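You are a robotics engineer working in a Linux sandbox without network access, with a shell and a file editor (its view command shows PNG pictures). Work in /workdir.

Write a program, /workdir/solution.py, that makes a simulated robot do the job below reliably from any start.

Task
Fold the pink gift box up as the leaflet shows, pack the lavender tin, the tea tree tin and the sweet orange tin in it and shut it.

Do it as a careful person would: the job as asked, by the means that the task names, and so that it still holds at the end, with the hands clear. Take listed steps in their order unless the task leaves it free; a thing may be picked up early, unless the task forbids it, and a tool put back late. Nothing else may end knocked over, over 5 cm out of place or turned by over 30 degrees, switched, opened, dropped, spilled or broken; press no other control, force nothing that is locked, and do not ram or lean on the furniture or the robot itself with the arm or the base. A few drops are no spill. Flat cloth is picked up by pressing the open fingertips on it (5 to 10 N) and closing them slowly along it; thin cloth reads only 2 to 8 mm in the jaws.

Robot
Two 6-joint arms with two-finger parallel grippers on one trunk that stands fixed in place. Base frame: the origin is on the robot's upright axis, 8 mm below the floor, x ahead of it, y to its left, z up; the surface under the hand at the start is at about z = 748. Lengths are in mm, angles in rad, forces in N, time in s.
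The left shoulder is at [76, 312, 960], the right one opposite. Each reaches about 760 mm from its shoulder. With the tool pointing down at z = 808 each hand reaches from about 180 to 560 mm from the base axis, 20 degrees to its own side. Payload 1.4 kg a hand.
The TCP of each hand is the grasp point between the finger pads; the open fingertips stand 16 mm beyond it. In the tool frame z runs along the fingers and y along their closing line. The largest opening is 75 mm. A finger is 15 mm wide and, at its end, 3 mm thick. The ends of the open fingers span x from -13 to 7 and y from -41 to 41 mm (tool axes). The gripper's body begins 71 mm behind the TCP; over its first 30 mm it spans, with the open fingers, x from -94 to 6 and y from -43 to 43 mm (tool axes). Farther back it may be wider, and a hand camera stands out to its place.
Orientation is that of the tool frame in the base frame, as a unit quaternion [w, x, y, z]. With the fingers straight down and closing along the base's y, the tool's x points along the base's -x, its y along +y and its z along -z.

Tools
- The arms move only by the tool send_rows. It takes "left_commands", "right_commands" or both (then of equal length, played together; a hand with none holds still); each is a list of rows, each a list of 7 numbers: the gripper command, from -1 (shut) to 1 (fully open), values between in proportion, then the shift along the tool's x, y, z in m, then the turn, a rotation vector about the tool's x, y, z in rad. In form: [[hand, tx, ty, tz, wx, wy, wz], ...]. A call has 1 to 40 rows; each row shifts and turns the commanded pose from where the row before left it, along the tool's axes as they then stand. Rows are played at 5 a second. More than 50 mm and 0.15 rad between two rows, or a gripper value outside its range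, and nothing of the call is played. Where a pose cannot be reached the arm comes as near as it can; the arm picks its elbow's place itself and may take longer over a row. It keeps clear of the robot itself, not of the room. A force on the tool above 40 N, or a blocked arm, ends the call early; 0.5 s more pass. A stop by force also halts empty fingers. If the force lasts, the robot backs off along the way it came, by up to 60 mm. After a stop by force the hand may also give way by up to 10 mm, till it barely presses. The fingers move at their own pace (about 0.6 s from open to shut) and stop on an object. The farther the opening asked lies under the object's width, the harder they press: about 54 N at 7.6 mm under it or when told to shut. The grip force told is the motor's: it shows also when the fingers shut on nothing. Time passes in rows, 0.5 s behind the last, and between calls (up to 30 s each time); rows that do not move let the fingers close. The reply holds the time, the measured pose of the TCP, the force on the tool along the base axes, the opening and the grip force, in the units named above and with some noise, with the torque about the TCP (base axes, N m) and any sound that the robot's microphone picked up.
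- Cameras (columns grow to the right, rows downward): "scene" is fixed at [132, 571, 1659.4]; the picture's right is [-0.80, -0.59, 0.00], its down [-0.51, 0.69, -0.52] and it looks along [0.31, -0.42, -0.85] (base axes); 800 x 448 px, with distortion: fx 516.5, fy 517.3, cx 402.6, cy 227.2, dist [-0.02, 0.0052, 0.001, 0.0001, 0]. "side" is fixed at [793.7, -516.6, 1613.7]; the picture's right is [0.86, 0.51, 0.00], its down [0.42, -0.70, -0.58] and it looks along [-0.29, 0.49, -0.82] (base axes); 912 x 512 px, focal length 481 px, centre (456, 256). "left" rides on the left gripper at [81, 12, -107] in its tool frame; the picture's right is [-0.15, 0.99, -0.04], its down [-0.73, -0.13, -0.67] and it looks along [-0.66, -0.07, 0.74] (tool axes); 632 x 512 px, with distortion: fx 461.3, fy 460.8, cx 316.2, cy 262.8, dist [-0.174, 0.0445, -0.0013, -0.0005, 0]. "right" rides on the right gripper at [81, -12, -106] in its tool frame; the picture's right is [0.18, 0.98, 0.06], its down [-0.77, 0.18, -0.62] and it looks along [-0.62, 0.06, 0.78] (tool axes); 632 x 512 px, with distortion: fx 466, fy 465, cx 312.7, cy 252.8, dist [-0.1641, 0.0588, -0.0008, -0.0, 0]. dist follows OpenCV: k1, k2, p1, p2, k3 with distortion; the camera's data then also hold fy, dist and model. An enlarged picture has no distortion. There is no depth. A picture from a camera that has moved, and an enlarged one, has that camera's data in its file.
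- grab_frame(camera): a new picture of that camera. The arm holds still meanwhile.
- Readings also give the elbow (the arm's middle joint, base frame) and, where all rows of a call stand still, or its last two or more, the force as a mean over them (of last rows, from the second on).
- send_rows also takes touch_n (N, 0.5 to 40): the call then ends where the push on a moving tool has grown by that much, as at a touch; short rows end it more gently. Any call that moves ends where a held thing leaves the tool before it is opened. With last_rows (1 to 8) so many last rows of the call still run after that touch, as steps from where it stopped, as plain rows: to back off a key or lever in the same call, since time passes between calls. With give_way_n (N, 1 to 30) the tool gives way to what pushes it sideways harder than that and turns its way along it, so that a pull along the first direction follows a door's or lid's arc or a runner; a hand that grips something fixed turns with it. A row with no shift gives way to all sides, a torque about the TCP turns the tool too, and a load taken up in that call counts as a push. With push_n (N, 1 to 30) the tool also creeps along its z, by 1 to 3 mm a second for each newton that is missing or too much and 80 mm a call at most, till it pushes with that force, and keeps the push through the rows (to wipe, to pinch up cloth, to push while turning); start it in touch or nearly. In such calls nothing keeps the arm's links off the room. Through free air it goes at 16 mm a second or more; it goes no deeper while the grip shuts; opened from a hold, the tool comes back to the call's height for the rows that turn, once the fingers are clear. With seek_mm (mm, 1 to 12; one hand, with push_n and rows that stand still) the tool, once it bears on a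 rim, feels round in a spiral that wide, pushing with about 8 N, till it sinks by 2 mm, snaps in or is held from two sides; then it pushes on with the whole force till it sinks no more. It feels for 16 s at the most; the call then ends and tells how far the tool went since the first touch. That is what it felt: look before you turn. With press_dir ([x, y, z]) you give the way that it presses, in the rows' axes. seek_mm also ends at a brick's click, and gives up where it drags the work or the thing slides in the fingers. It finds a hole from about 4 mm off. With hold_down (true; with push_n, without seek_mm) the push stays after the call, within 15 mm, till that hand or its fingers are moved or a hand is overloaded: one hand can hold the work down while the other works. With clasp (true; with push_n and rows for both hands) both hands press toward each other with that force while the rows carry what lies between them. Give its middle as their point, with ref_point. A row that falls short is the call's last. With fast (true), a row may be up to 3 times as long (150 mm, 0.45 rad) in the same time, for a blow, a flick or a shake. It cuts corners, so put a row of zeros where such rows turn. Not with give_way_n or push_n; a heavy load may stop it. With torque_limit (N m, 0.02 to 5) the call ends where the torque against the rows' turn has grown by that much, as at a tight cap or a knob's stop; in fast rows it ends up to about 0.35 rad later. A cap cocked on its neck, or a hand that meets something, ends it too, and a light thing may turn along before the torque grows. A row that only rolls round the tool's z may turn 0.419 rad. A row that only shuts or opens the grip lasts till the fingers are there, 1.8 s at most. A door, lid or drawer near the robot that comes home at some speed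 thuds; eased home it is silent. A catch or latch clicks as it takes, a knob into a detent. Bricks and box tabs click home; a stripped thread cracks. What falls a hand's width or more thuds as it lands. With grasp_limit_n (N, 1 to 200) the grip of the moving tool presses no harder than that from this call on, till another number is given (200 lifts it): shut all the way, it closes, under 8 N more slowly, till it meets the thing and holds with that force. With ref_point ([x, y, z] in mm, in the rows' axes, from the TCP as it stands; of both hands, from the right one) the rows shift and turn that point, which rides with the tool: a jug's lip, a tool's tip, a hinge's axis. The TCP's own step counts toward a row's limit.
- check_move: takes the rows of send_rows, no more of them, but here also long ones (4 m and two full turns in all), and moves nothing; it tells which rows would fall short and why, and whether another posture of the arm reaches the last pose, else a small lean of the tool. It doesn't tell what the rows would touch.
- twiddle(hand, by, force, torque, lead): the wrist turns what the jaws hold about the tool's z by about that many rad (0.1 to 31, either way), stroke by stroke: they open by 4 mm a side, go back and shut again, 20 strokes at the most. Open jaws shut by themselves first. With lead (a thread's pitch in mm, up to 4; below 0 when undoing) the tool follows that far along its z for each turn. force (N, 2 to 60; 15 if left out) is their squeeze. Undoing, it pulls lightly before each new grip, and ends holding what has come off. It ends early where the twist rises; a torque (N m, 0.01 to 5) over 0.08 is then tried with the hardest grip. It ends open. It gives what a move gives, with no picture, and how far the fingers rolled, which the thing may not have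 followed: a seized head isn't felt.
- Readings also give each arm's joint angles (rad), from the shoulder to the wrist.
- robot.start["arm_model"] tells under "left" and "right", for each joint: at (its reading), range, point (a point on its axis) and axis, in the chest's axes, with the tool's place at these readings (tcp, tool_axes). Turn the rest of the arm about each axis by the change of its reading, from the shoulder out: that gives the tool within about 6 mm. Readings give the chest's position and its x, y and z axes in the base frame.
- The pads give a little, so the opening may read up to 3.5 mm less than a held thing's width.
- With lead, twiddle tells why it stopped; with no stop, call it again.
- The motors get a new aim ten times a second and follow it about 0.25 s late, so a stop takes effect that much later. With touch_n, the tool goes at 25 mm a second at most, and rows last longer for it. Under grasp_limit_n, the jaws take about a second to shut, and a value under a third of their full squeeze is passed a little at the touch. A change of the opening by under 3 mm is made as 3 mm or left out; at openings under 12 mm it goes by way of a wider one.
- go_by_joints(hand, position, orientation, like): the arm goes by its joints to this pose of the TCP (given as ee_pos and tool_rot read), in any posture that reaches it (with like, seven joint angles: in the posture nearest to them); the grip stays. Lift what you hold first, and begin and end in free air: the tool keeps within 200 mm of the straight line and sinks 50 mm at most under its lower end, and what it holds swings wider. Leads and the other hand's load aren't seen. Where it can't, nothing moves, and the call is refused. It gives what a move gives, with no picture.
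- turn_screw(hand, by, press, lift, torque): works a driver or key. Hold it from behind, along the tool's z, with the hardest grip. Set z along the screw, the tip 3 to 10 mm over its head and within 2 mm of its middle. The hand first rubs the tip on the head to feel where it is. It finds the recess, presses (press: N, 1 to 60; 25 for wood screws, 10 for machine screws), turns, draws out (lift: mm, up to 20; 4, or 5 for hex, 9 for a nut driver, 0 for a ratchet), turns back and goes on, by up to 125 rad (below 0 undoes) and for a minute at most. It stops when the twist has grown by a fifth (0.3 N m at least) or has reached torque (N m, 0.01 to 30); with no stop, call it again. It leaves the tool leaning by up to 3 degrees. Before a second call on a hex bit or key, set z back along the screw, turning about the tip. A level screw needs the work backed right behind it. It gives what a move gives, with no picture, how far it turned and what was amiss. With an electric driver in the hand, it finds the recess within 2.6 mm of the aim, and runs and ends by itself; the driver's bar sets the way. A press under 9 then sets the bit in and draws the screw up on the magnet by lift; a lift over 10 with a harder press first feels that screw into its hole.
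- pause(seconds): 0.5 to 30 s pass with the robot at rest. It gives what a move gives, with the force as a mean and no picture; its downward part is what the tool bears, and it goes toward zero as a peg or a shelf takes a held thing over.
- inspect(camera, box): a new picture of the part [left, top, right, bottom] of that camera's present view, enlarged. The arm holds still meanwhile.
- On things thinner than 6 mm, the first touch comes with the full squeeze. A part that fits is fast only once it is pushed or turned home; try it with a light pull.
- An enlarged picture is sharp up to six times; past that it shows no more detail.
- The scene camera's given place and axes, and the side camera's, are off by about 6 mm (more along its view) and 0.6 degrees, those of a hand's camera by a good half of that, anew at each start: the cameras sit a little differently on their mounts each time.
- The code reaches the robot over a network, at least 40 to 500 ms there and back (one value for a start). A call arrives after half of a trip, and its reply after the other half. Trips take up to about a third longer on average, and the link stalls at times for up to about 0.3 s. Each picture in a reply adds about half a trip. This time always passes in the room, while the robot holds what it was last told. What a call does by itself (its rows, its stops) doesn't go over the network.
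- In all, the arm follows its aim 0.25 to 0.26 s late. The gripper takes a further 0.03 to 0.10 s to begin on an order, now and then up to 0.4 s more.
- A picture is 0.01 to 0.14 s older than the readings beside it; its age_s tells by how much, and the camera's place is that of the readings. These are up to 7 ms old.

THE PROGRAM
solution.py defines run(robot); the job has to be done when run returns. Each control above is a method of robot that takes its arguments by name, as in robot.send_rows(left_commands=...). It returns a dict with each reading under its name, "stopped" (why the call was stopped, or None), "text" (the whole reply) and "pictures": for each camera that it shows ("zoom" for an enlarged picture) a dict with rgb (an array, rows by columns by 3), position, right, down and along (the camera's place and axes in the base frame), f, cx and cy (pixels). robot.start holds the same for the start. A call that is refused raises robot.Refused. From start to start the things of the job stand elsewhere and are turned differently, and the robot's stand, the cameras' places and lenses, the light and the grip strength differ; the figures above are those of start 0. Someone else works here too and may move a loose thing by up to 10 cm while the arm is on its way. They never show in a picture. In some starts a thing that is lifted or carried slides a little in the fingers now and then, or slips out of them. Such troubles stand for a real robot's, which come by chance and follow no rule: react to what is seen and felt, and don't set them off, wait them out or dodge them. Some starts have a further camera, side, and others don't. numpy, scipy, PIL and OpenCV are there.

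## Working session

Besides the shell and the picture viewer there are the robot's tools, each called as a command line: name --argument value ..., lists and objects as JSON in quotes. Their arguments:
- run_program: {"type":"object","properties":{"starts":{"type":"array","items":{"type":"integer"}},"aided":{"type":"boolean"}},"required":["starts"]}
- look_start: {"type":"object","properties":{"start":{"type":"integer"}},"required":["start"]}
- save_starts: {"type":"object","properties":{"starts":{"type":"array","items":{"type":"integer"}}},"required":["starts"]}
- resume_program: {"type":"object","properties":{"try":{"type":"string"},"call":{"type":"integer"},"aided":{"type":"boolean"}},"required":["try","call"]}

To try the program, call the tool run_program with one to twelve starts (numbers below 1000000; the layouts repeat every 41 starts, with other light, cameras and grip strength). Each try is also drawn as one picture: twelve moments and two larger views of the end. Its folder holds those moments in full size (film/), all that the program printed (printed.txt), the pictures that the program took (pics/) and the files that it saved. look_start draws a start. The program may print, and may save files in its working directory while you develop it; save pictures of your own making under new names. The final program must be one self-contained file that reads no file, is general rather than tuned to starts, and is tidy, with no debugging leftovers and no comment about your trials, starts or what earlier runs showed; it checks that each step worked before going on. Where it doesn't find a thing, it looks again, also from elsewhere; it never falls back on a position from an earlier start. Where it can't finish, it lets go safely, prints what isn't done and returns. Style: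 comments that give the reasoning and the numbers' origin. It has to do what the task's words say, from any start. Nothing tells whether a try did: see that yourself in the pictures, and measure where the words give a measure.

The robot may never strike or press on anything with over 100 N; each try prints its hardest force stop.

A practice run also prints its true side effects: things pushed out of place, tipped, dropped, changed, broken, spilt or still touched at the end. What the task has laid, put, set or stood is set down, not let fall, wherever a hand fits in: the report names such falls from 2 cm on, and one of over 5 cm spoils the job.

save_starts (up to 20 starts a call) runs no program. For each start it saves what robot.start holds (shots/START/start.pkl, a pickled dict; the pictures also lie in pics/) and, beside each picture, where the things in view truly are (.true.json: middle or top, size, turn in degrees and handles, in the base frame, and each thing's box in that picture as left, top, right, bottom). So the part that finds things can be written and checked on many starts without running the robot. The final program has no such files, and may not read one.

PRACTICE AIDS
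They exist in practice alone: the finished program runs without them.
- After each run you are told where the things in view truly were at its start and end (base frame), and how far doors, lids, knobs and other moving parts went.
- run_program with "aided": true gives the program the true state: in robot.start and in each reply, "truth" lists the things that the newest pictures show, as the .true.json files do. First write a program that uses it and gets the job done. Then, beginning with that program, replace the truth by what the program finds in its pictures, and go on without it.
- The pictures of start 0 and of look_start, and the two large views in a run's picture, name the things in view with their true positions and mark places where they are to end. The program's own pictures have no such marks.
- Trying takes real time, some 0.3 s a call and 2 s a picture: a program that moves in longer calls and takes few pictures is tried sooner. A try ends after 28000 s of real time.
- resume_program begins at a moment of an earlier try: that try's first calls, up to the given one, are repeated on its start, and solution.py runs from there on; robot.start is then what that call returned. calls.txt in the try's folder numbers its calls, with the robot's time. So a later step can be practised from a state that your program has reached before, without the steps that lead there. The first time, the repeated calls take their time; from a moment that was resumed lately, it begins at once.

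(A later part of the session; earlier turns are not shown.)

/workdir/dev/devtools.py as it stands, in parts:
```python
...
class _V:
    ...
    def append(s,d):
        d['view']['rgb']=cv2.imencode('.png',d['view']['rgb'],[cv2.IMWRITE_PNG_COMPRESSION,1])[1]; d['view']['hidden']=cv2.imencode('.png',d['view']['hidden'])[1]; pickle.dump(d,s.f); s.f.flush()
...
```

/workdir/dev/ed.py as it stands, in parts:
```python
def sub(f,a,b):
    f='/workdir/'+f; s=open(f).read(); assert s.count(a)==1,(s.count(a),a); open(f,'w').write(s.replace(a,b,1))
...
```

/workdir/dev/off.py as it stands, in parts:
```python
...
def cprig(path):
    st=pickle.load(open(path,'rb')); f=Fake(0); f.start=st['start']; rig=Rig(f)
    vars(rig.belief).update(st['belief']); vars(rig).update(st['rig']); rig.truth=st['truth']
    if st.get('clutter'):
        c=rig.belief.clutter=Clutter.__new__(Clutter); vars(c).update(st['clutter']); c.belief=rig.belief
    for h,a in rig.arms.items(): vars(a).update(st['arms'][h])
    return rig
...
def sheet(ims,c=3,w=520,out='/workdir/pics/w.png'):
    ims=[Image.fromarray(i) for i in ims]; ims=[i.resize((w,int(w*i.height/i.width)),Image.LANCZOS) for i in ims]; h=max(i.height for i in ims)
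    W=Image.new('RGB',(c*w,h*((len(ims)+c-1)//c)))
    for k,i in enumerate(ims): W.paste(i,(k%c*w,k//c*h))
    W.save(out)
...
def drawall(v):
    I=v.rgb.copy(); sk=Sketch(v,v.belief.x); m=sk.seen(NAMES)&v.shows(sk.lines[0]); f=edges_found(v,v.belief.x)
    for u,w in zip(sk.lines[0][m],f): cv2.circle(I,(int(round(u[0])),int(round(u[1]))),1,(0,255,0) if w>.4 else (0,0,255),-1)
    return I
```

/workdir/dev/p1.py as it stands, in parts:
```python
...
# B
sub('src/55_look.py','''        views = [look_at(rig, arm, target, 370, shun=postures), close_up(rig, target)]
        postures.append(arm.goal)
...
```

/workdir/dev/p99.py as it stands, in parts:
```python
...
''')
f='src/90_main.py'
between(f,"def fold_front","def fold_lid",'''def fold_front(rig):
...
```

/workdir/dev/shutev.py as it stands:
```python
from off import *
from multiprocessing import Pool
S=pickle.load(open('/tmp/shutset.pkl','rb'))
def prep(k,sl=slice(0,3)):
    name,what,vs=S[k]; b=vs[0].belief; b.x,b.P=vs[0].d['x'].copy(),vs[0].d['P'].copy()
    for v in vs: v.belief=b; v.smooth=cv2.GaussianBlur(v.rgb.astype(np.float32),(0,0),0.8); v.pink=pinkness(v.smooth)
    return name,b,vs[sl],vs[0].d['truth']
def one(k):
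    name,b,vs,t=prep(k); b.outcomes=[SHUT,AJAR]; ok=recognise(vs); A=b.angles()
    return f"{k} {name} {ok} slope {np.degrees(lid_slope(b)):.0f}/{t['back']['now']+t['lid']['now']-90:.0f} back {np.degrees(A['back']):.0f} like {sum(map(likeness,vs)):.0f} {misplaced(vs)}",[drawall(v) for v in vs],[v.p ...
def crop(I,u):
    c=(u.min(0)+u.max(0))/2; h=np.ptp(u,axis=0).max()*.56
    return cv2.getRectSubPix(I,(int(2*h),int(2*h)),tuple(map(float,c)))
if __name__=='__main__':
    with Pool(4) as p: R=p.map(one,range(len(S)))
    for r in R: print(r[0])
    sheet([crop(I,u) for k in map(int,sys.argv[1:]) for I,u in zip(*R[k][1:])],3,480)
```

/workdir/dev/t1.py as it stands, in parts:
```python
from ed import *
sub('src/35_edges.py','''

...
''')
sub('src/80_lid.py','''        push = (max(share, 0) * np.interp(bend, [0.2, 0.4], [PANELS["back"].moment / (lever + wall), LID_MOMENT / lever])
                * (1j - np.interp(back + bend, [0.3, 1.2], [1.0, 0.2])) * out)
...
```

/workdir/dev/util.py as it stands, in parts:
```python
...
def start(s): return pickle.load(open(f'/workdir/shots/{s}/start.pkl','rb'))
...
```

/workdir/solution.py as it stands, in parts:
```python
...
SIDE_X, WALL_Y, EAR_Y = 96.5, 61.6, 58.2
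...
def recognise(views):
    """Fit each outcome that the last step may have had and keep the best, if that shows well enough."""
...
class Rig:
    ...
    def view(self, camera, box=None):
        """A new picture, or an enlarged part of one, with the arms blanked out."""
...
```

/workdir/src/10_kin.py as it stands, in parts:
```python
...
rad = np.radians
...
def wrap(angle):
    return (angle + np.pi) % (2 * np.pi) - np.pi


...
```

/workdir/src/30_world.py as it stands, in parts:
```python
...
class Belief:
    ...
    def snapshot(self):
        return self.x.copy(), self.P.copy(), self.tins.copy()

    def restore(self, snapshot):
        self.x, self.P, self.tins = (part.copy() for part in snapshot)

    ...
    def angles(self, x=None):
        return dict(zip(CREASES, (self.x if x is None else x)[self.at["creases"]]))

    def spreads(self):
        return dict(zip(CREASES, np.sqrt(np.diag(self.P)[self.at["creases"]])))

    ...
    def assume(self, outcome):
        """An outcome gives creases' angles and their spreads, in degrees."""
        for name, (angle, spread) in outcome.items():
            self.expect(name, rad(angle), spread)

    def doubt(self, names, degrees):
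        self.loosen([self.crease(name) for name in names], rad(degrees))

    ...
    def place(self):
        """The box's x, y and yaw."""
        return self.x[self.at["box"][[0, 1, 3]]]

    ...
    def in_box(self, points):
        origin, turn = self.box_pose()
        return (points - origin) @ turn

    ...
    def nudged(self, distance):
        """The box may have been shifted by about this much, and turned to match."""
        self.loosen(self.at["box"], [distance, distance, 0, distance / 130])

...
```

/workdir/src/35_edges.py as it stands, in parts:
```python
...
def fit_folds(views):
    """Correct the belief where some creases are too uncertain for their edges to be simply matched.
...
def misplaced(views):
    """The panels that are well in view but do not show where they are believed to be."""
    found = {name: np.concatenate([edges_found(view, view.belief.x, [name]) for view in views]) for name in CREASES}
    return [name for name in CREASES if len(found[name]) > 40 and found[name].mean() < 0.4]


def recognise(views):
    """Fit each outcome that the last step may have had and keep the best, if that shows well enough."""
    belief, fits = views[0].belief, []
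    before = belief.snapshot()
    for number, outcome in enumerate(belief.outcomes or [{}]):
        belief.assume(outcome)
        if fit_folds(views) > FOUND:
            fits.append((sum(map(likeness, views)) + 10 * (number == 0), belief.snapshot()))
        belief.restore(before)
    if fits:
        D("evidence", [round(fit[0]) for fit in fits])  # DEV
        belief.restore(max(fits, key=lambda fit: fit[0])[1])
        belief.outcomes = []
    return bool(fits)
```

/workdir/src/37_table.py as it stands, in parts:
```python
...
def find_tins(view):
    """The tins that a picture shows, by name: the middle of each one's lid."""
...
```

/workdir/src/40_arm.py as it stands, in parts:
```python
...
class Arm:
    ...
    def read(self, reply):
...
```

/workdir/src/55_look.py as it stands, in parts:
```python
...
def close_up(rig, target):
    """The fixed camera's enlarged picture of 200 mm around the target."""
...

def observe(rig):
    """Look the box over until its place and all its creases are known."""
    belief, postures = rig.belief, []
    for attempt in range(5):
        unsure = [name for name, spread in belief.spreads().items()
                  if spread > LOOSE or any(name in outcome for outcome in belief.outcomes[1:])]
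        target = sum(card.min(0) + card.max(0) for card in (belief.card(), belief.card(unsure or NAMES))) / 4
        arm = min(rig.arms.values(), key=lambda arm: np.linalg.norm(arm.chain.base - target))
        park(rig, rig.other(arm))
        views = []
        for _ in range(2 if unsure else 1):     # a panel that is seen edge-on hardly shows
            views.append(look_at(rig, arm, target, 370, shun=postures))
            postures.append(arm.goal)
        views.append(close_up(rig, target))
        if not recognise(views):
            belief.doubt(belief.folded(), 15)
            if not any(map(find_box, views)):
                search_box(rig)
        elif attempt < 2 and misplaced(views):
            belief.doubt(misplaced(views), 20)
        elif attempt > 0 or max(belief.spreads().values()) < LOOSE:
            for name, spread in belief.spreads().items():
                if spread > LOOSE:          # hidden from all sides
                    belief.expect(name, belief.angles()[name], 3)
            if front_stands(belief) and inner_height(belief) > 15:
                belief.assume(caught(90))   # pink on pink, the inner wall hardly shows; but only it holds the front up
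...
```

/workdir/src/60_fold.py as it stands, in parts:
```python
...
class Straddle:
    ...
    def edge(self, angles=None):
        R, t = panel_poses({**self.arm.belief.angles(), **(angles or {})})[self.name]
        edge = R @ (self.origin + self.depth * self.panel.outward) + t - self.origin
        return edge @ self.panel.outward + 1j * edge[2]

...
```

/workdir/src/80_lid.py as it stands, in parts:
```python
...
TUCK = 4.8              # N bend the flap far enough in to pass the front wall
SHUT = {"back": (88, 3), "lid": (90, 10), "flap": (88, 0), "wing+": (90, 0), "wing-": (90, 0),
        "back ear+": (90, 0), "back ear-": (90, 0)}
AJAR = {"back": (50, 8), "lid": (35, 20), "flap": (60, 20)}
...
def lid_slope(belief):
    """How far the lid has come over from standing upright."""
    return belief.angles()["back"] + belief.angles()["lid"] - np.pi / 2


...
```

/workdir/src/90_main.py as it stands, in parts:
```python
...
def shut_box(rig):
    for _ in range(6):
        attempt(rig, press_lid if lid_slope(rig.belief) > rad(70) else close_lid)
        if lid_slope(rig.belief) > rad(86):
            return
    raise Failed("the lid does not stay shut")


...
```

```bash
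cd /workdir/dev && cat > shutset2.py <<'E'
from off import *
import os
for d in sorted(glob.glob('/workdir/runs/0[6-9][0-9]_*')):
    if not os.path.exists(d+'/start.pkl') or not os.path.exists(d+'/views.pkl') or 'LID' not in open(d+'/log.txt').read(): continue
    f=open(d+'/views.pkl','rb'); o=[]
    while True:
        try: r=pickle.load(f)
        except Exception: break
        t=r['truth']
        if 'lid' in t and 'back' in t:
            s=t['back']['now']+t['lid']['now']-90
            if 30<s<86.5: o.append((r['n'],r['who'],round(s),len(r['x'])))
    if o: print(os.path.basename(d),o[:9])
E
python3 shutset2.py
cat > shutev2.py <<'E'
import off
from off import *
from multiprocessing import Pool
import shutev, rep442
T=[(1445,1450,1451),(1468,1473,1474),(1477,1480,1481),(1498,1504,1505),(1508,1511,1512),(1982,1987,1988),(1991,1994,1995)]
def get(k):
    if k<len(shutev.S):
        name,b,vs,t=shutev.prep(k); return name,b,vs,t['back']['now']+t['lid']['now']-90
    rig=cprig(rep442.cp); b=rig.belief; vs=[rep442.mk(rig,n) for n in T[k-len(shutev.S)]]; b.nudged(3.0); b.doubt([n for n,s in b.spreads().items() if 0<s<rad(3)],1.5); return '442',b,vs,90
def one(k):
    name,b,vs,t=get(k); s=b.snapshot(); out=f'{k} {name} true {t:.0f}:'
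    for lid in (91,80):
        b.assume({**SHUT,'back':(87,1.5),'lid':(lid,4)}); f=fit_folds(vs); out+=f' | {f:.2f} slope {np.degrees(lid_slope(b)):.1f} like {sum(map(likeness,vs)):.0f} {misplaced(vs) or ""}'; b.restore(s)
    return out
if __name__=='__main__':
    with Pool(2) as p:
        for r in p.map(one,range(len(shutev.S)+len(T))): print(r)
E
OMP_NUM_THREADS=1 python3 shutev2.py
```

```text
0 095_start10 true 91: | 0.83 slope 90.6 like -88  | 0.82 slope 88.4 like -86 
1 095_start11 true 90: | 0.93 slope 87.9 like 28  | 0.87 slope 86.5 like 13 
2 095_start11 true 92: | 0.83 slope 92.4 like -18  | 0.84 slope 88.2 like -21 
3 095_start46 true 90: | 0.94 slope 88.2 like -4  | 0.95 slope 88.0 like -4 
4 095_start59 true 89: | 0.95 slope 87.6 like -14  | 0.95 slope 87.5 like -14 
5 098_start19 true 90: | 0.95 slope 88.3 like -115  | 0.95 slope 86.7 like -135 
6 098_start2 true 14: | 0.49 slope 87.6 like -347 ['back', 'side-', 'front ear+', 'front ear-'] | 0.52 slope 85.2 like -323 ['back', 'side-']
7 098_start2 true 14: | 0.53 slope 87.3 like -307 ['back', 'front ear+', 'front ear-'] | 0.52 slope 87.1 like -310 ['back', 'front ear-']
8 098_start2 true 13: | 0.60 slope 94.5 like -258  | 0.59 slope 88.1 like -288 
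9 098_start2 true 17: | 0.22 slope 88.0 like -921 ['front', 'back', 'side+', 'side-', 'front ear-'] | 0.23 slope 78.0 like -917 ['front', 'back', 'lid', 'side+']
10 098_start3 true 89: | 0.95 slope 88.5 like -8  | 0.95 slope 87.0 like -7 
11 098_start4 true 90: | 0.90 slope 88.8 like -229  | 0.92 slope 87.9 like -221 
12 098_start41 true 90: | 0.95 slope 85.5 like -134  | 0.95 slope 87.4 like -123 
13 098_start42 true 90: | 0.94 slope 87.0 like -89  | 0.94 slope 87.0 like -87 
14 098_start48 true 90: | 0.93 slope 87.3 like -53  | 0.93 slope 87.8 like -58 
15 098_start53 true 8: | 0.50 slope 86.0 like -310 ['back', 'front ear-'] | 0.54 slope 86.2 like -281 ['back', 'front ear-']
16 098_start53 true 9: | 0.57 slope 87.0 like -288 ['back', 'front ear-'] | 0.57 slope 85.9 like -295 ['back', 'front ear-']
17 098_start53 true 9: | 0.69 slope 85.6 like -264 ['back'] | 0.67 slope 83.0 like -287 ['back']
18 098_start53 true 14: | 0.69 slope 90.6 like -235 ['back'] | 0.68 slope 86.2 like -244 ['back']
19 098_start6 true 89: | 0.95 slope 88.1 like -11  | 0.96 slope 86.9 like -6 
20 099_start10 true 90: | 0.82 slope 90.2 like -69  | 0.82 slope 87.1 like -78 
21 099_start14 true 88: | 0.96 slope 88.0 like -59  | 0.96 slope 86.9 like -53 
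22 099_start17 true 87: | 0.95 slope 87.5 like -128  | 0.94 slope 85.4 like -125 
23 099_start18 true 88: | 0.95 slope 87.3 like 21  | 0.91 slope 80.2 like -49 
24 099_start49 true 88: | 0.93 slope 87.9 like -182  | 0.93 slope 87.0 like -181 
25 099_start5 true 88: | 0.92 slope 87.8 like 50  | 0.92 slope 85.9 like 45 
26 099_start52 true 88: | 0.90 slope 88.7 like -78  | 0.90 slope 86.5 like -66 
27 099_start53 true 90: | 0.94 slope 88.9 like -150  | 0.94 slope 86.6 like -161 
28 099_start54 true 88: | 0.96 slope 87.5 like -103  | 0.96 slope 85.5 like -108 
29 099_start54 true 90: | 0.91 slope 92.1 like -172  | 0.91 slope 87.1 like -192 
30 099_start9 true 90: | 0.88 slope 87.0 like -178  | 0.88 slope 88.4 like -174 
31 100_start14 true 88: | 0.96 slope 88.1 like -44  | 0.96 slope 86.7 like -41 
32 100_start17 true 88: | 0.94 slope 85.4 like -151  | 0.94 slope 86.4 like -147 
33 100_start2 true 87: | 0.94 slope 91.0 like -217  | 0.94 slope 86.1 like -214 
34 100_start2 true 90: | 0.94 slope 88.7 like -213  | 0.96 slope 87.7 like -210 
35 100_start41 true 90: | 0.92 slope 85.7 like -109  | 0.92 slope 86.5 like -105 
36 100_start44 true 89: | 0.93 slope 87.6 like -165  | 0.92 slope 87.4 like -169 
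37 100_start45 true 88: | 0.86 slope 87.9 like -19  | 0.86 slope 87.1 like -18 
38 100_start47 true 88: | 0.88 slope 92.8 like -18  | 0.95 slope 86.5 like 27 
39 100_start53 true 89: | 0.90 slope 87.1 like -188  | 0.90 slope 87.3 like -184 
40 100_start56 true 89: | 0.94 slope 88.3 like -223  | 0.94 slope 86.8 like -229 
41 100_start60 true 89: | 0.87 slope 88.0 like -173  | 0.87 slope 87.2 like -172 
42 100_start7 true 88: | 0.94 slope 87.8 like -40  | 0.93 slope 85.0 like -42 
43 103_start442 true 90: | 0.96 slope 88.5 like -235  | 0.96 slope 85.9 like -225 
44 442 true 90: | 0.97 slope 87.5 like -157  | 0.96 slope 79.1 like -178 
45 442 true 90: | 0.95 slope 88.4 like -138  | 0.95 slope 87.1 like -145 
46 442 true 90: | 0.87 slope 88.1 like -261  | 0.94 slope 84.3 like -232 
47 442 true 90: | 0.95 slope 88.6 like -144  | 0.95 slope 85.3 like -156 
48 442 true 90: | 0.88 slope 89.7 like -208  | 0.93 slope 84.2 like -203 
49 442 true 90: | 0.95 slope 88.0 like -104  | 0.95 slope 86.6 like -113 
50 442 true 90: | 0.89 slope 88.9 like -230  | 0.93 slope 84.5 like -234 
```

```bash
cd /workdir/dev && grep -n "SPRUNG =\|RAISED =\|def caught" -A3 ../src/70_front.py; python3 - <<'E'
from ed import sub
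sub('80_lid.py','''SHUT = {"back": (88, 3), "lid": (90, 10),''','''# A shut lid is fitted from close by: searched for widely, the dark slit before it passes for a raised flap's edge.
SHUT = {"back": (87, 1.5), "lid": (91, 4),''')
sub('90_main.py','''        if lid_slope(rig.belief) > rad(86):
''','''        if lid_slope(rig.belief) > rad(85):     # the pictures give the slope to within about 4 degrees
''')
sub('35_edges.py','''            fits.append((sum(map(likeness, views)) + 10 * (number == 0), belief.snapshot()))
''','''            # An outcome that the fit has taken far out of its own range only mimics a likelier one.
            mimics = any(0 < 4 * spread < abs(np.degrees(belief.angles()[name]) - angle)
                         for name, (angle, spread) in outcome.items())
            fits.append((sum(map(likeness, views)) + (-60 * mimics if number else 10), belief.snapshot()))
''')
E
cat ed.py; git -C /workdir status --short 2>/dev/null | head -3; grep -n "mimics" ../src/35_edges.py; grep -n "^SHUT" ../src/80_lid.py; OMP_NUM_THREADS=1 python3 shutev.py 43 | awk '{print $1,$3,$5,$10,$11}' | paste - - - -; python3 rep442.py | grep -- '->'
```

```text
106:def caught(top):
107-    """With the tabs in their slots, the front and all that it holds can stand in one way only."""
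108-    return {name: ({"top": top, "inner": 180 - top}.get(name, 90), int(name == "front"))
109-            for name in carried("front") + ["front ear+", "front ear-", "side+", "side-"]}
--
112:SPRUNG = {"front": (52, 6), "top": (50, 0), "inner": (52, 18)}
113:RAISED = {"front": (40, 15), "inner": (28, 10)}
114-
115-
116-def roll_front(rig):
def sub(f,a,b):
    f='/workdir/'+f; s=open(f).read(); assert s.count(a)==1,(s.count(a),a); open(f,'w').write(s.replace(a,b,1))
def between(f,a,b,new):
    f='/workdir/'+f; s=open(f).read(); i=s.index(a); j=s.index(b,i+1) if b else len(s); open(f,'w').write(s[:i]+new+s[j:])
12:SHUT = {"back": (88, 3), "lid": (90, 10), "flap": (88, 0), "wing+": (90, 0), "wing-": (90, 0),
0 True 88/91 [] 	1 True 85/90 [] 	2 True 93/92 [] 	3 True 95/90 [] 
4 True 88/89 [] 	5 True 87/90 [] 	6 True 15/14 [] 	7 True 14/14 [] 
8 True 8/13 ['back'] 	9 False 8/17 ['front', 'back',	10 True 88/89 [] 	11 True 88/90 [] 
12 True 90/90 [] 	13 True 93/90 [] 	14 True 88/90 [] 	15 True 9/8 [] 
16 True 8/9 [] 	17 True 9/9 [] 	18 True 91/14 ['back'] 	19 True 87/89 [] 
20 True 88/90 [] 	21 True 87/88 [] 	22 True 86/87 [] 	23 True 87/88 [] 
24 True 87/88 [] 	25 True 93/88 [] 	26 True 86/88 [] 	27 True 88/90 [] 
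28 True 83/88 [] 	29 True 92/90 [] 	30 True 89/90 [] 	31 True 87/88 [] 
32 True 86/88 [] 	33 True 84/87 [] 	34 True 91/90 [] 	35 True 86/90 [] 
36 True 89/89 [] 	37 True 91/88 [] 	38 True 85/88 [] 	39 True 92/89 [] 
40 True 88/89 [] 	41 True 91/89 [] 	42 True 87/88 [] 	43 True 88/90 [] 
  -> 81.3 88
  -> 88.1 88
  -> 88.5 88Traceback (most recent call last):
  File "<stdin>", line 2, in <module>
  File "/workdir/dev/ed.py", line 2, in sub
    f='/workdir/'+f; s=open(f).read(); assert s.count(a)==1,(s.count(a),a); open(f,'w').write(s.replace(a,b,1))
                       ~~~~^^^
FileNotFoundError: [Errno 2] No such file or directory: '/workdir/80_lid.py'
```

```bash
cd /workdir/dev && python3 - <<'E'
from ed import sub
sub('src/80_lid.py','''SHUT = {"back": (88, 3), "lid": (90, 10),''','''# A shut lid is fitted from close by; a wide search favours a raised one, which has more edges to show.
SHUT = {"back": (87, 1.5), "lid": (91, 4),''')
sub('src/90_main.py','''        if lid_slope(rig.belief) > rad(86):
''','''        if lid_slope(rig.belief) > rad(85):     # the pictures give the slope to within about 4 degrees
''')
sub('src/35_edges.py','''            fits.append((sum(map(likeness, views)) + 10 * (number == 0), belief.snapshot()))
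''','''            # An outcome that the fit has taken far out of its own range only mimics the likeliest one.
            mimics = any(0 < 4 * spread < abs(np.degrees(belief.angles()[name]) - angle)
                         for name, (angle, spread) in outcome.items())
            fits.append((sum(map(likeness, views)) + (-60 * mimics if number else 10), belief.snapshot()))
''')
E
OMP_NUM_THREADS=1 python3 shutev.py 43 | awk '{print $1,$3,$5,$10,$11}' | paste - - - -; python3 rep442.py | grep -- '->'; cd ..; cat dev/final.sh; dev/final.sh; diff solution.py dev/final_101.py
```

```text
0 True 91/91 [] 	1 True 88/90 [] 	2 True 92/92 [] 	3 True 88/90 [] 
4 True 88/89 [] 	5 True 88/90 [] 	6 True 15/14 [] 	7 True 14/14 [] 
8 True 95/13 [] 	9 False 8/17 ['front', 'back',	10 True 89/89 [] 	11 True 89/90 [] 
12 True 85/90 [] 	13 True 87/90 [] 	14 True 87/90 [] 	15 True 9/8 [] 
16 True 8/9 [] 	17 True 9/9 [] 	18 True 91/14 ['back'] 	19 True 88/89 [] 
20 True 90/90 [] 	21 True 88/88 [] 	22 True 88/87 [] 	23 True 87/88 [] 
24 True 88/88 [] 	25 True 88/88 [] 	26 True 89/88 [] 	27 True 89/90 [] 
28 True 88/88 [] 	29 True 92/90 [] 	30 True 87/90 [] 	31 True 88/88 [] 
32 True 85/88 [] 	33 True 91/87 [] 	34 True 89/90 [] 	35 True 86/90 [] 
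36 True 88/89 [] 	37 True 88/88 [] 	38 True 93/88 [] 	39 True 87/89 [] 
40 True 88/89 [] 	41 True 88/89 [] 	42 True 88/88 [] 	43 True 88/90 [] 
  -> 87.5 88
  -> 88.4 88
  -> 88.5 88
#!/bin/bash
# builds the final solution.py
cd /workdir; cat src/*.py | grep -v "# DEV$" > solution.py; python3 -m py_compile solution.py && wc -l solution.py && awk 'length>120' solution.py
2648 solution.py
762,765c762
<             # An outcome that the fit has taken far out of its own range only mimics the likeliest one.
<             mimics = any(0 < 4 * spread < abs(np.degrees(belief.angles()[name]) - angle)
<                          for name, (angle, spread) in outcome.items())
<             fits.append((sum(map(likeness, views)) + (-60 * mimics if number else 10), belief.snapshot()))
---
>             fits.append((sum(map(likeness, views)) + 10 * (number == 0), belief.snapshot()))
2259,2260c2256
< # A shut lid is fitted from close by; a wide search favours a raised one, which has more edges to show.
< SHUT = {"back": (87, 1.5), "lid": (91, 4), "flap": (88, 0), "wing+": (90, 0), "wing-": (90, 0),
---
> SHUT = {"back": (88, 3), "lid": (90, 10), "flap": (88, 0), "wing+": (90, 0), "wing-": (90, 0),
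2618c2614
<         if lid_slope(rig.belief) > rad(85):     # the pictures give the slope to within about 4 degrees
---
>         if lid_slope(rig.belief) > rad(86):
```

```bash
cd /workdir/dev && cat > shutev3.py <<'E'
from off import *
import shutev
ims=[]
for k in (6,7,8,15,16,17,18):
    name,b,vs,t=shutev.prep(k); s=b.snapshot(); out=f'{k} {name} box err {np.round((b.x[b.at["box"]]-vs[0].d["tbox"])[:3])} {np.degrees(wrap(b.place()[2]-vs[0].d["tbox"][3])):.0f} true {[round(t[n]["now"]) for n in ("back","lid","flap")]}'
    for o in (SHUT,AJAR):
        b.assume(o); f=fit_folds(vs); out+=f' | {f:.2f} {[round(np.degrees(b.angles()[n])) for n in ("back","lid","flap")]} like {sum(map(likeness,vs)):.0f}'
        if k in(8,18): ims+=[drawall(v) for v in vs]
        b.restore(s)
    print(out)
sheet(ims,3,440)
E
python3 shutev3.py
```

```text
6 098_start2 box err [ 8. -9. -6.] -1 true [52, 52, 24] | 0.49 [87, 91, 88] like -347 | 0.85 [57, 48, 22] like -104
7 098_start2 box err [ 1. -4. -6.] 1 true [52, 52, 25] | 0.53 [86, 91, 88] like -307 | 0.90 [43, 61, 27] like -95
8 098_start2 box err [ 3. -7. -6.] -6 true [51, 52, 24] | 0.60 [94, 91, 88] like -258 | 0.70 [52, 46, 38] like -258
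15 098_start53 box err [ 6. -5. -3.] -0 true [51, 47, 34] | 0.50 [85, 91, 88] like -310 | 0.82 [56, 43, 33] like -94
16 098_start53 box err [ 5. -1. -3.] -3 true [52, 48, 33] | 0.57 [86, 91, 88] like -288 | 0.91 [51, 47, 37] like -34
17 098_start53 box err [ 4. -5. -3.] -4 true [52, 48, 33] | 0.69 [85, 91, 88] like -264 | 0.90 [52, 47, 35] like -152
18 098_start53 box err [ 7.  1. -3.] -0 true [52, 52, 26] | 0.69 [90, 91, 88] like -235 | 0.73 [45, 58, 28] like -310
```

View /workdir/pics/w.png

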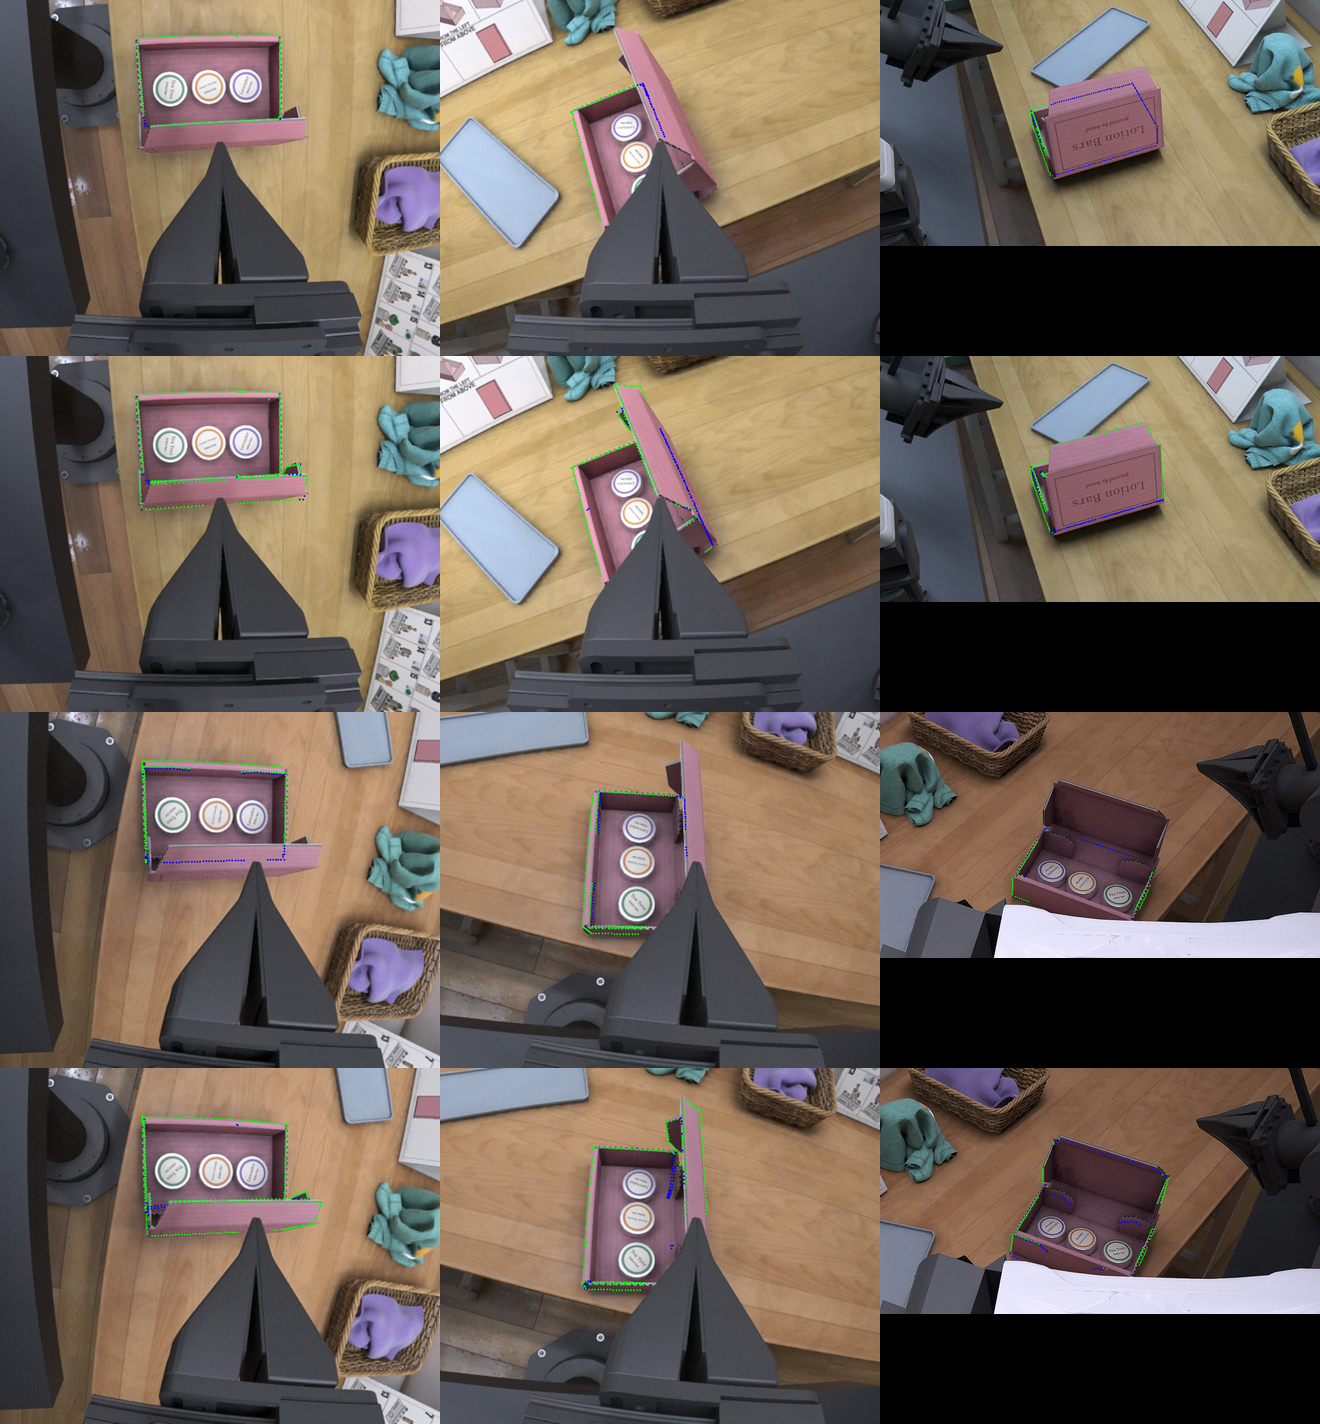

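```bash
cd /workdir && grep -n "^def find_tins" -A42 src/37_table.py; grep -n "^def packed" -A8 src/78_tins.py; cd dev; cat > shutev4.py <<'E'
from off import *
import shutev2
for k in range(51):
    name,b,vs,t=shutev2.get(k); r=[find_tins(v) for v in vs]
    if t<50 or any(r): print(k,round(t),[{n[:3]:np.round(b.in_box(p)).astype(int).tolist() for n,p in d.items()} for d in r])
E
python3 shutev4.py
```

```text
13:def find_tins(view):
14-    """The tins that a picture shows, by name: the middle of each one's lid."""
15-    cell, height = 2, TRAY_FLOOR + TIN_HEIGHT
16-    pale = np.log(view.smooth.min(2) + 15) - 0.88 * np.log(view.smooth.max(2) + 15)      # alike in light and shade
17-    radius = cell * np.hypot(*np.mgrid[-15:16, -15:16])
18-    kernel = np.interp(radius, [15, 19, 22, 26, 29, 30], [0.6, -2, 2.4, -0.5, -0.5, 0])
19-    image, valid = view.from_above(pale, cell, height)
20-    rough = cv2.filter2D(image, -1, kernel - (radius < 30) * kernel.sum() / (radius < 30).sum()) * valid
21-    peaks = np.argwhere((rough == cv2.dilate(rough, np.ones((15, 15)))) & (rough > 0))
22-    # A label is white at 14.3 and at 22.2 mm from its middle, and has its ring between.
23-    circles = np.multiply.outer([14.3, 17.8, 18.8, 19.8, 22.2], about(2, np.arange(24) * np.pi / 12) @ X)
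24-    level = np.array(list(itertools.product(range(-5, 6), range(-5, 6), [0])))
25-    found = []
26-    for peak in peaks[np.argsort(-rough[tuple(peaks.T)])[:12]]:
27-        middle = np.r_[CORNER + cell * peak, view.belief.table() + height]
28-        ray = middle - view.pose()[0]
29-        deeper = np.outer(np.arange(-10, 11), ray / np.sum(ray ** 2) * 170)     # near by, its size tells
30-        for shifts in (level, deeper, 0.3 * level, 0.4 * deeper, 0.1 * level):
31-            pixels = view.pixels((middle + shifts)[:, None] + circles.reshape(-1, 3))
32-            inner, *ring, outer = np.split(sample(pale, pixels) * view.shows(pixels), len(circles), axis=1)
33-            ring = np.mean(ring, axis=0)
34-            best = (inner + outer - 2 * ring).sum(1).argmax()
35-            middle = middle + shifts[best]
36-        share = np.mean((inner - ring > 0.08)[best] & (outer - ring > 0.03)[best])
37-        white, colour, _ = np.median(sample(view.smooth, pixels[best].reshape(len(circles), -1, 2)), axis=1)[::2]
38-        taken = 1 - colour / np.maximum(white, 1)
39-        if share > 0.7 and np.ptp(taken) > 0.06:
40-            name = max(TIN_RINGS, key=lambda name: np.corrcoef(taken, TIN_RINGS[name])[0, 1])
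41-            found.append((share, name, middle))
42-    return {name: middle for _, name, middle in sorted(found, key=lambda entry: entry[0])}
43-
44-
45-def surface(rgb):
46-    """Red and blue against green, which shadows leave as they are, and roughness."""
47-    log = np.log(rgb + 12.0)
48-    grey = log.mean(2)
49-    return np.dstack([log[..., ::2] - log[..., 1:2],
50-                      cv2.blur(np.abs(grey - cv2.GaussianBlur(grey, (0, 0), 2.5)), (9, 9))])
51-
52-
53-class Clutter:
54-    """A map of all that does not look like the table around the flat blank, and the table's edge."""
55-
39:def packed(belief, name):
40-    """In the box, and out of the way of the lid's wings and flap."""
41-    x, y, _ = belief.in_box(belief.tins[name])
42-    return abs(x) < 64 and -18 < y < 28
43-
44-
45-def plan_transfer(rig, name):
46-    """Score, arm, goal, and the grasps at both ends; where no one grasp does it, by way of the table."""
47-    belief, arms = rig.belief, list(rig.arms.values())
6 14 [{}, {'swe': [7, -4, 18], 'lav': [-48, -5, 16]}, {}]
7 14 [{'swe': [0, 0, 18], 'tea': [56, 0, 18], 'lav': [-55, 0, 16]}, {'lav': [-55, 2, 17]}, {}]
8 13 [{'swe': [3, -3, 19], 'lav': [-52, -8, 18], 'tea': [58, 3, 19]}, {'lav': [-53, -6, 18]}, {}]
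9 17 [{'swe': [3, -23, 18], 'lav': [-50, -42, 17], 'tea': [56, -4, 18]}, {'swe': [3, -22, 17], 'lav': [-49, -41, 17]}, {}]
15 8 [{}, {'swe': [-5, -5, 19], 'lav': [-59, -6, 18], 'tea': [56, -4, 17]}, {'tea': [55, -3, 19], 'swe': [-5, -5, 19], 'lav': [-59, -5, 20]}]
16 9 [{'tea': [54, 5, 22], 'swe': [-6, 1, 18], 'lav': [-61, -1, 19]}, {}, {'tea': [56, 3, 21], 'swe': [-5, 0, 19], 'lav': [-60, -2, 19]}]
17 9 [{'swe': [-7, -5, 16], 'lav': [-61, -7, 17], 'tea': [54, 0, 20]}, {'swe': [-6, -7, 17], 'lav': [-60, -9, 19], 'tea': [55, -2, 19]}, {'swe': [-7, -4, 19], 'lav': [-61, -8, 20], 'tea': [54, 0, 19]}]
18 14 [{'swe': [-4, 2, 17], 'lav': [-58, 3, 20], 'tea': [58, 2, 19]}, {'swe': [-4, 0, 17], 'lav': [-58, 1, 17], 'tea': [58, 1, 18]}, {'lav': [-57, 3, 20], 'swe': [-3, 2, 19], 'tea': [58, 2, 19]}]
```

```bash
cd /workdir/dev && python3 - <<'E'
from ed import sub
sub('src/55_look.py','''        views.append(close_up(rig, target))
        if not recognise(views):
''','''        views.append(close_up(rig, target))
        if SHUT in belief.outcomes and any(map(shows_contents, views)):
            belief.outcomes = [AJAR]        # open or shut, the walls have the same outline
        if not recognise(views):
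''')
sub('src/55_look.py','''def observe(rig):
''','''def shows_contents(view):
    """Whether a tin can be seen inside the box."""
    return any((np.abs(view.belief.in_box(top)[:2]) < [SIDE_X, WALL_Y]).all() for top in find_tins(view).values())


def observe(rig):
''')
E
python3 - <<'E'
from off import *
import shutev2
for k in (8,18,28,44):
    name,b,vs,t=shutev2.get(k); b.outcomes=[SHUT,AJAR]
    if SHUT in b.outcomes and any(map(shows_contents,vs)): b.outcomes=[AJAR]
    print(k,round(t),recognise(vs),round(np.degrees(lid_slope(b))))
E
cd ..; dev/final.sh; cp solution.py dev/final_104.py; ls runs | sed 's/.*start//' | sort -nu | tr '\n' ' '
```

```text
8 13 True 8
18 14 True 13
28 88 True 88
44 90 True 87
2655 solution.py
0 1 2 3 4 5 6 7 8 9 10 11 12 13 14 15 16 17 18 19 20 21 22 23 24 25 26 27 28 29 30 31 41 42 44 45 46 47 48 49 52 53 54 56 59 60 427 428 431 442 443 444 445 446 447 448 449 450 
```

run_program --starts '[852,820,821,822,825,827,828,830,831,832,833,836]'

```text
start 852: the program ran to its end; ended at 2656 s after 1682 calls; force stops 0; side effects: none; picture: runs/104_start852/film.png
truly, at the start (base frame, mm): pink gift box middle [489.0, -137.0, 735.0], turned -173.0 degrees; lavender tin middle [535.0, 169.0, 747.0], turned -45.0 degrees; pink gift box inside top [489.0, -138.0, 736.0], turned -173.0 degrees; tea tree tin middle [370.0, 260.0, 747.0], turned 139.0 degrees; sweet orange tin middle [443.0, 233.0, 747.0], turned -138.0 degrees; pink gift box right side middle [369.0, -151.0, 735.0], turned to 0.0 degrees (shut 90.0, open 0.0); pink gift box right back ear middle [379.0, -235.0, 735.0], turned to 0.0 degrees (shut 90.0, open 0.0); pink gift box right front ear middle [359.0, -64.0, 735.0], turned to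 -0.0 degrees (shut 90.0, open 0.0); pink gift box back wall middle [499.0, -222.0, 735.0], turned to -0.0 degrees (shut 90.0, open 0.0); pink gift box front wall middle [479.0, -51.0, 735.0], turned to -0.0 degrees (shut 90.0, open 0.0); pink gift box right lid wing middle [400.0, -317.0, 735.0], turned to 0.0 degrees (shut 90.0, open 0.0); pink gift box wall top middle [476.0, -24.0, 735.0], turned to -0.0 degrees (shut 90.0, open 0.0); pink gift box inner wall middle [472.0, 3.0, 735.0], turned to -0.0 degrees (shut 90.0, open 0.0); pink gift box lid middle [508.0, -302.0, 735.0], turned to -0.0 degrees (shut 90.0, open 0.0); tin tray middle [458.0, 230.0, 739.0], turned 66.0 degrees; pink gift box left side middle [609.0, -123.0, 735.0], turned to 0.0 degrees (shut 90.0, open 0.0)
truly, at the end (base frame, mm): pink gift box middle [410.0, 77.0, 735.0], turned 162.0 degrees; lavender tin middle [535.0, 169.0, 747.0], turned -45.0 degrees; pink gift box inside top [410.0, 75.0, 736.0], turned 162.0 degrees; tea tree tin middle [370.0, 260.0, 747.0], turned 139.0 degrees; sweet orange tin middle [443.0, 233.0, 747.0], turned -138.0 degrees; pink gift box right front ear middle [365.0, 154.0, 759.0], turned to 89.6 degrees (shut 90.0, open 0.0); tin tray middle [458.0, 230.0, 739.0], turned 66.0 degrees; pink gift box wall top middle [429.0, 132.0, 783.0], turned to 83.8 degrees (shut 90.0, open 0.0); pink gift box right side middle [319.0, 107.0, 759.0], turned to 90.0 degrees (shut 90.0, open 0.0); pink gift box front wall middle [430.0, 136.0, 759.0], turned to 89.4 degrees (shut 90.0, open 0.0); pink gift box lid flap middle [368.0, -52.0, 870.0], turned to -5.2 degrees (shut 90.0, open 0.0); pink gift box inner wall middle [427.0, 129.0, 760.0], turned to 95.3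 degrees (shut 90.0, open 0.0); pink gift box left front ear middle [493.0, 111.0, 759.0], turned to 89.6 degrees (shut 90.0, open 0.0); pink gift box lid middle [372.0, -37.0, 796.0], turned to 72.6 degrees (shut 90.0, open 0.0); pink gift box right back ear middle [327.0, 48.0, 759.0], turned to 100.0 degrees (shut 90.0, open 0.0); pink gift box left lid wing middle [465.0, -50.0, 802.0], turned to 91.1 degrees (shut 90.0, open 0.0)
truly, parts that move: pink gift box right side turns from 90 (shut) to 0 (open) degrees: 0 at the start, 0 to 162.2 on the way, 90 at the end; pink gift box right back ear turns from 90 (shut) to 0 (open) degrees: 0 at the start, -77.6 to 168.7 on the way, 100 at the end; pink gift box right front ear turns from 90 (shut) to 0 (open) degrees: -0 at the start, -77.5 to 157 on the way, 89.6 at the end; pink gift box back wall turns from 90 (shut) to 0 (open) degrees: -0 at the start, -1.4 to 20.2 on the way, 6.8 at the end; pink gift box front wall turns from 90 (shut) to 0 (open) degrees: -0 at the start, -2.4 to 90.6 on the way, 89.4 at the end; pink gift box right lid wing turns from 90 (shut) to 0 (open) degrees: 0 at the start, 0 to 156.9 on the way, 91.1 at the end; pink gift box wall top turns from 90 (shut) to 0 (open) degrees: -0 at the start, -0.1 to 97.7 on the way, 83.8 at the end; pink gift box inner wall turns from 90 (shut) to 0 (open) degrees: -0 at the start, -0 to 110.2 on the way, 95.3 at the end
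Backing off: stopped in row 16 (right hand): the arm was blocked; the commanded pose is now the measured one
Backing off: 4 tries did not do it
Backing off: 4 tries did not do it
Backing off: the right fingers have closed on nothing
Backing off: the hands have no room for that
Backing off: the hands have no room for that
Backing off: the hands have no room for that
Backing off: 4 tries did not do it
Not done: raising the back wall, packing the tins, shutting the lid

start 820: the program ran to its end; ended at 1853 s after 1212 calls; force stops 0; side effects: none; picture: runs/104_start820/film.png
truly, at the start (base frame, mm): pink gift box middle [417.0, -132.0, 741.0], turned -137.0 degrees; lavender tin middle [503.0, 106.0, 753.0], turned -173.0 degrees; pink gift box inside top [418.0, -133.0, 743.0], turned -137.0 degrees; tea tree tin middle [528.0, 195.0, 753.0], turned -112.0 degrees; sweet orange tin middle [489.0, 283.0, 753.0], turned -107.0 degrees; pink gift box right front ear middle [269.0, -150.0, 741.0], turned to -0.0 degrees (shut 90.0, open 0.0); pink gift box front wall middle [358.0, -69.0, 741.0], turned to -0.0 degrees (shut 90.0, open 0.0); pink gift box wall top middle [340.0, -49.0, 741.0], turned to -0.0 degrees (shut 90.0, open 0.0); pink gift box right side middle [328.0, -214.0, 741.0], turned to 0.0 degrees (shut 90.0, open 0.0); pink gift box inner wall middle [321.0, -30.0, 741.0], turned to -0.0 degrees (shut 90.0, open 0.0); tin tray middle [515.0, 210.0, 745.0], turned -174.0 degrees; pink gift box right back ear middle [387.0, -277.0, 741.0], turned to 0.0 degrees (shut 90.0, open 0.0); pink gift box back wall middle [475.0, -195.0, 741.0], turned to -0.0 degrees (shut 90.0, open 0.0); pink gift box left front ear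 middle [445.0, 14.0, 741.0], turned to -0.0 degrees (shut 90.0, open 0.0); pink gift box left side middle [505.0, -50.0, 741.0], turned to 0.0 degrees (shut 90.0, open 0.0); pink gift box left back ear middle [563.0, -113.0, 741.0], turned to 0.0 degrees (shut 90.0, open 0.0)
truly, at the end (base frame, mm): pink gift box middle [388.0, -72.0, 741.0], turned 178.0 degrees; lavender tin middle [443.0, -77.0, 751.0], turned 152.0 degrees; pink gift box inside top [388.0, -73.0, 743.0], turned 178.0 degrees; tea tree tin middle [330.0, -72.0, 751.0], turned -3.0 degrees; sweet orange tin middle [386.0, -74.0, 751.0], turned 131.0 degrees; pink gift box right back ear middle [316.0, -128.0, 765.0], turned to 89.4 degrees (shut 90.0, open 0.0); pink gift box back wall middle [386.0, -134.0, 765.0], turned to 87.2 degrees (shut 90.0, open 0.0); pink gift box left back ear middle [456.0, -133.0, 765.0], turned to 89.4 degrees (shut 90.0, open 0.0); tin tray middle [515.0, 210.0, 745.0], turned -174.0 degrees; pink gift box lid middle [388.0, -79.0, 791.0], turned to 91.2 degrees (shut 90.0, open 0.0); pink gift box right lid wing middle [296.0, -73.0, 773.0], turned to 89.5 degrees (shut 90.0, open 0.0); pink gift box right side middle [291.0, -68.0, 765.0], turned to 90.0 degrees (shut 90.0, open 0.0); pink gift box left lid wing middle [479.0, -79.0, 773.0], turned to 90.8 degrees (shut 90.0, open 0.0); pink gift box left side middle [485.0, -75.0, 765.0], turned to 89.4 degrees (shut 90.0, open 0.0); pink gift box wall top middle [390.0, -13.0, 789.0], turned to 89.0 degrees (shut 90.0, open 0.0); pink gift box lid flap middle [390.0, -22.0, 773.0], turned to 88.2 degrees (shut 90.0, open 0.0)
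truly, parts that move: pink gift box right front ear turns from 90 (shut) to 0 (open) degrees: -0 at the start, -43.7 to 138.3 on the way, 89.6 at the end; pink gift box front wall turns from 90 (shut) to 0 (open) degrees: -0 at the start, -2.5 to 91.1 on the way, 89.4 at the end; pink gift box wall top turns from 90 (shut) to 0 (open) degrees: -0 at the start, -0.1 to 97 on the way, 89 at the end; pink gift box right side turns from 90 (shut) to 0 (open) degrees: 0 at the start, 0 to 152.9 on the way, 90 at the end; pink gift box inner wall turns from 90 (shut) to 0 (open) degrees: -0 at the start, -0 to 109.8 on the way, 90.2 at the end; pink gift box right back ear turns from 90 (shut) to 0 (open) degrees: 0 at the start, -44.1 to 147.3 on the way, 89.4 at the end; pink gift box back wall turns from 90 (shut) to 0 (open) degrees: -0 at the start, -0.3 to 90.5 on the way, 87.2 at the end; pink gift box left front ear turns from 90 (shut) to 0 (open) degrees: -0 at the start, -31.5 to 146.6 on the way, 89.6 at the end
The box is folded, packed and shut.

start 821: the program ran to its end; ended at 2065 s after 1295 calls; force stops 0; side effects: none; picture: runs/104_start821/film.png
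truly, at the start (base frame, mm): pink gift box middle [349.0, -150.0, 739.0], turned 174.0 degrees; lavender tin middle [360.0, 246.0, 751.0], turned 104.0 degrees; pink gift box inside top [349.0, -152.0, 741.0], turned 174.0 degrees; tea tree tin middle [504.0, 167.0, 751.0], turned -113.0 degrees; sweet orange tin middle [426.0, 185.0, 751.0], turned 41.0 degrees; tin tray middle [441.0, 192.0, 743.0], turned -123.0 degrees; pink gift box right side middle [229.0, -138.0, 739.0], turned to 0.0 degrees (shut 90.0, open 0.0); pink gift box right front ear middle [238.0, -51.0, 739.0], turned to -0.0 degrees (shut 90.0, open 0.0); pink gift box inner wall middle [363.0, -11.0, 739.0], turned to -0.0 degrees (shut 90.0, open 0.0); pink gift box front wall middle [358.0, -65.0, 739.0], turned to -0.0 degrees (shut 90.0, open 0.0); pink gift box wall top middle [360.0, -38.0, 739.0], turned to -0.0 degrees (shut 90.0, open 0.0); pink gift box right back ear middle [220.0, -223.0, 739.0], turned to 0.0 degrees (shut 90.0, open 0.0); pink gift box back wall middle [340.0, -236.0, 739.0], turned to -0.0 degrees (shut 90.0, open 0.0); pink gift box right lid wing middle [222.0, -307.0, 739.0], turned to 0.0 degrees (shut 90.0, open 0.0); pink gift box left side middle [469.0, -163.0, 739.0], turned to 0.0 degrees (shut 90.0, open 0.0); pink gift box left front ear middle [478.0, -76.0, 739.0], turned to -0.0 degrees (shut 90.0, open 0.0)
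truly, at the end (base frame, mm): pink gift box middle [377.0, -90.0, 739.0], turned 175.0 degrees; lavender tin middle [433.0, -101.0, 749.0], turned -173.0 degrees; pink gift box inside top [376.0, -91.0, 741.0], turned 175.0 degrees; tea tree tin middle [320.0, -88.0, 749.0], turned -153.0 degrees; sweet orange tin middle [379.0, -91.0, 749.0], turned 7.0 degrees; pink gift box back wall middle [371.0, -152.0, 764.0], turned to 87.3 degrees (shut 90.0, open 0.0); pink gift box right back ear middle [302.0, -141.0, 763.0], turned to 89.4 degrees (shut 90.0, open 0.0); pink gift box left back ear middle [440.0, -154.0, 763.0], turned to 89.4 degrees (shut 90.0, open 0.0); tin tray middle [441.0, 192.0, 743.0], turned -123.0 degrees; pink gift box lid middle [376.0, -97.0, 789.0], turned to 91.5 degrees (shut 90.0, open 0.0); pink gift box right lid wing middle [285.0, -85.0, 771.0], turned to 91.0 degrees (shut 90.0, open 0.0); pink gift box right side middle [281.0, -80.0, 764.0], turned to 90.0 degrees (shut 90.0, open 0.0); pink gift box left lid wing middle [468.0, -102.0, 771.0], turned to 87.9 degrees (shut 90.0, open 0.0); pink gift box left side middle [473.0, -99.0, 764.0], turned to 89.9 degrees (shut 90.0, open 0.0); purple washcloth middle [646.0, -339.0, 766.0], its own corners [[659.0, -333.0, 749.0], [745.0, -322.0, 757.0], [755.0, -306.0, 761.0], [553.0, -256.0, 765.0]], 26% lying open; small wicker basket middle [643.0, -329.0, 773.0], turned -102.0 degrees
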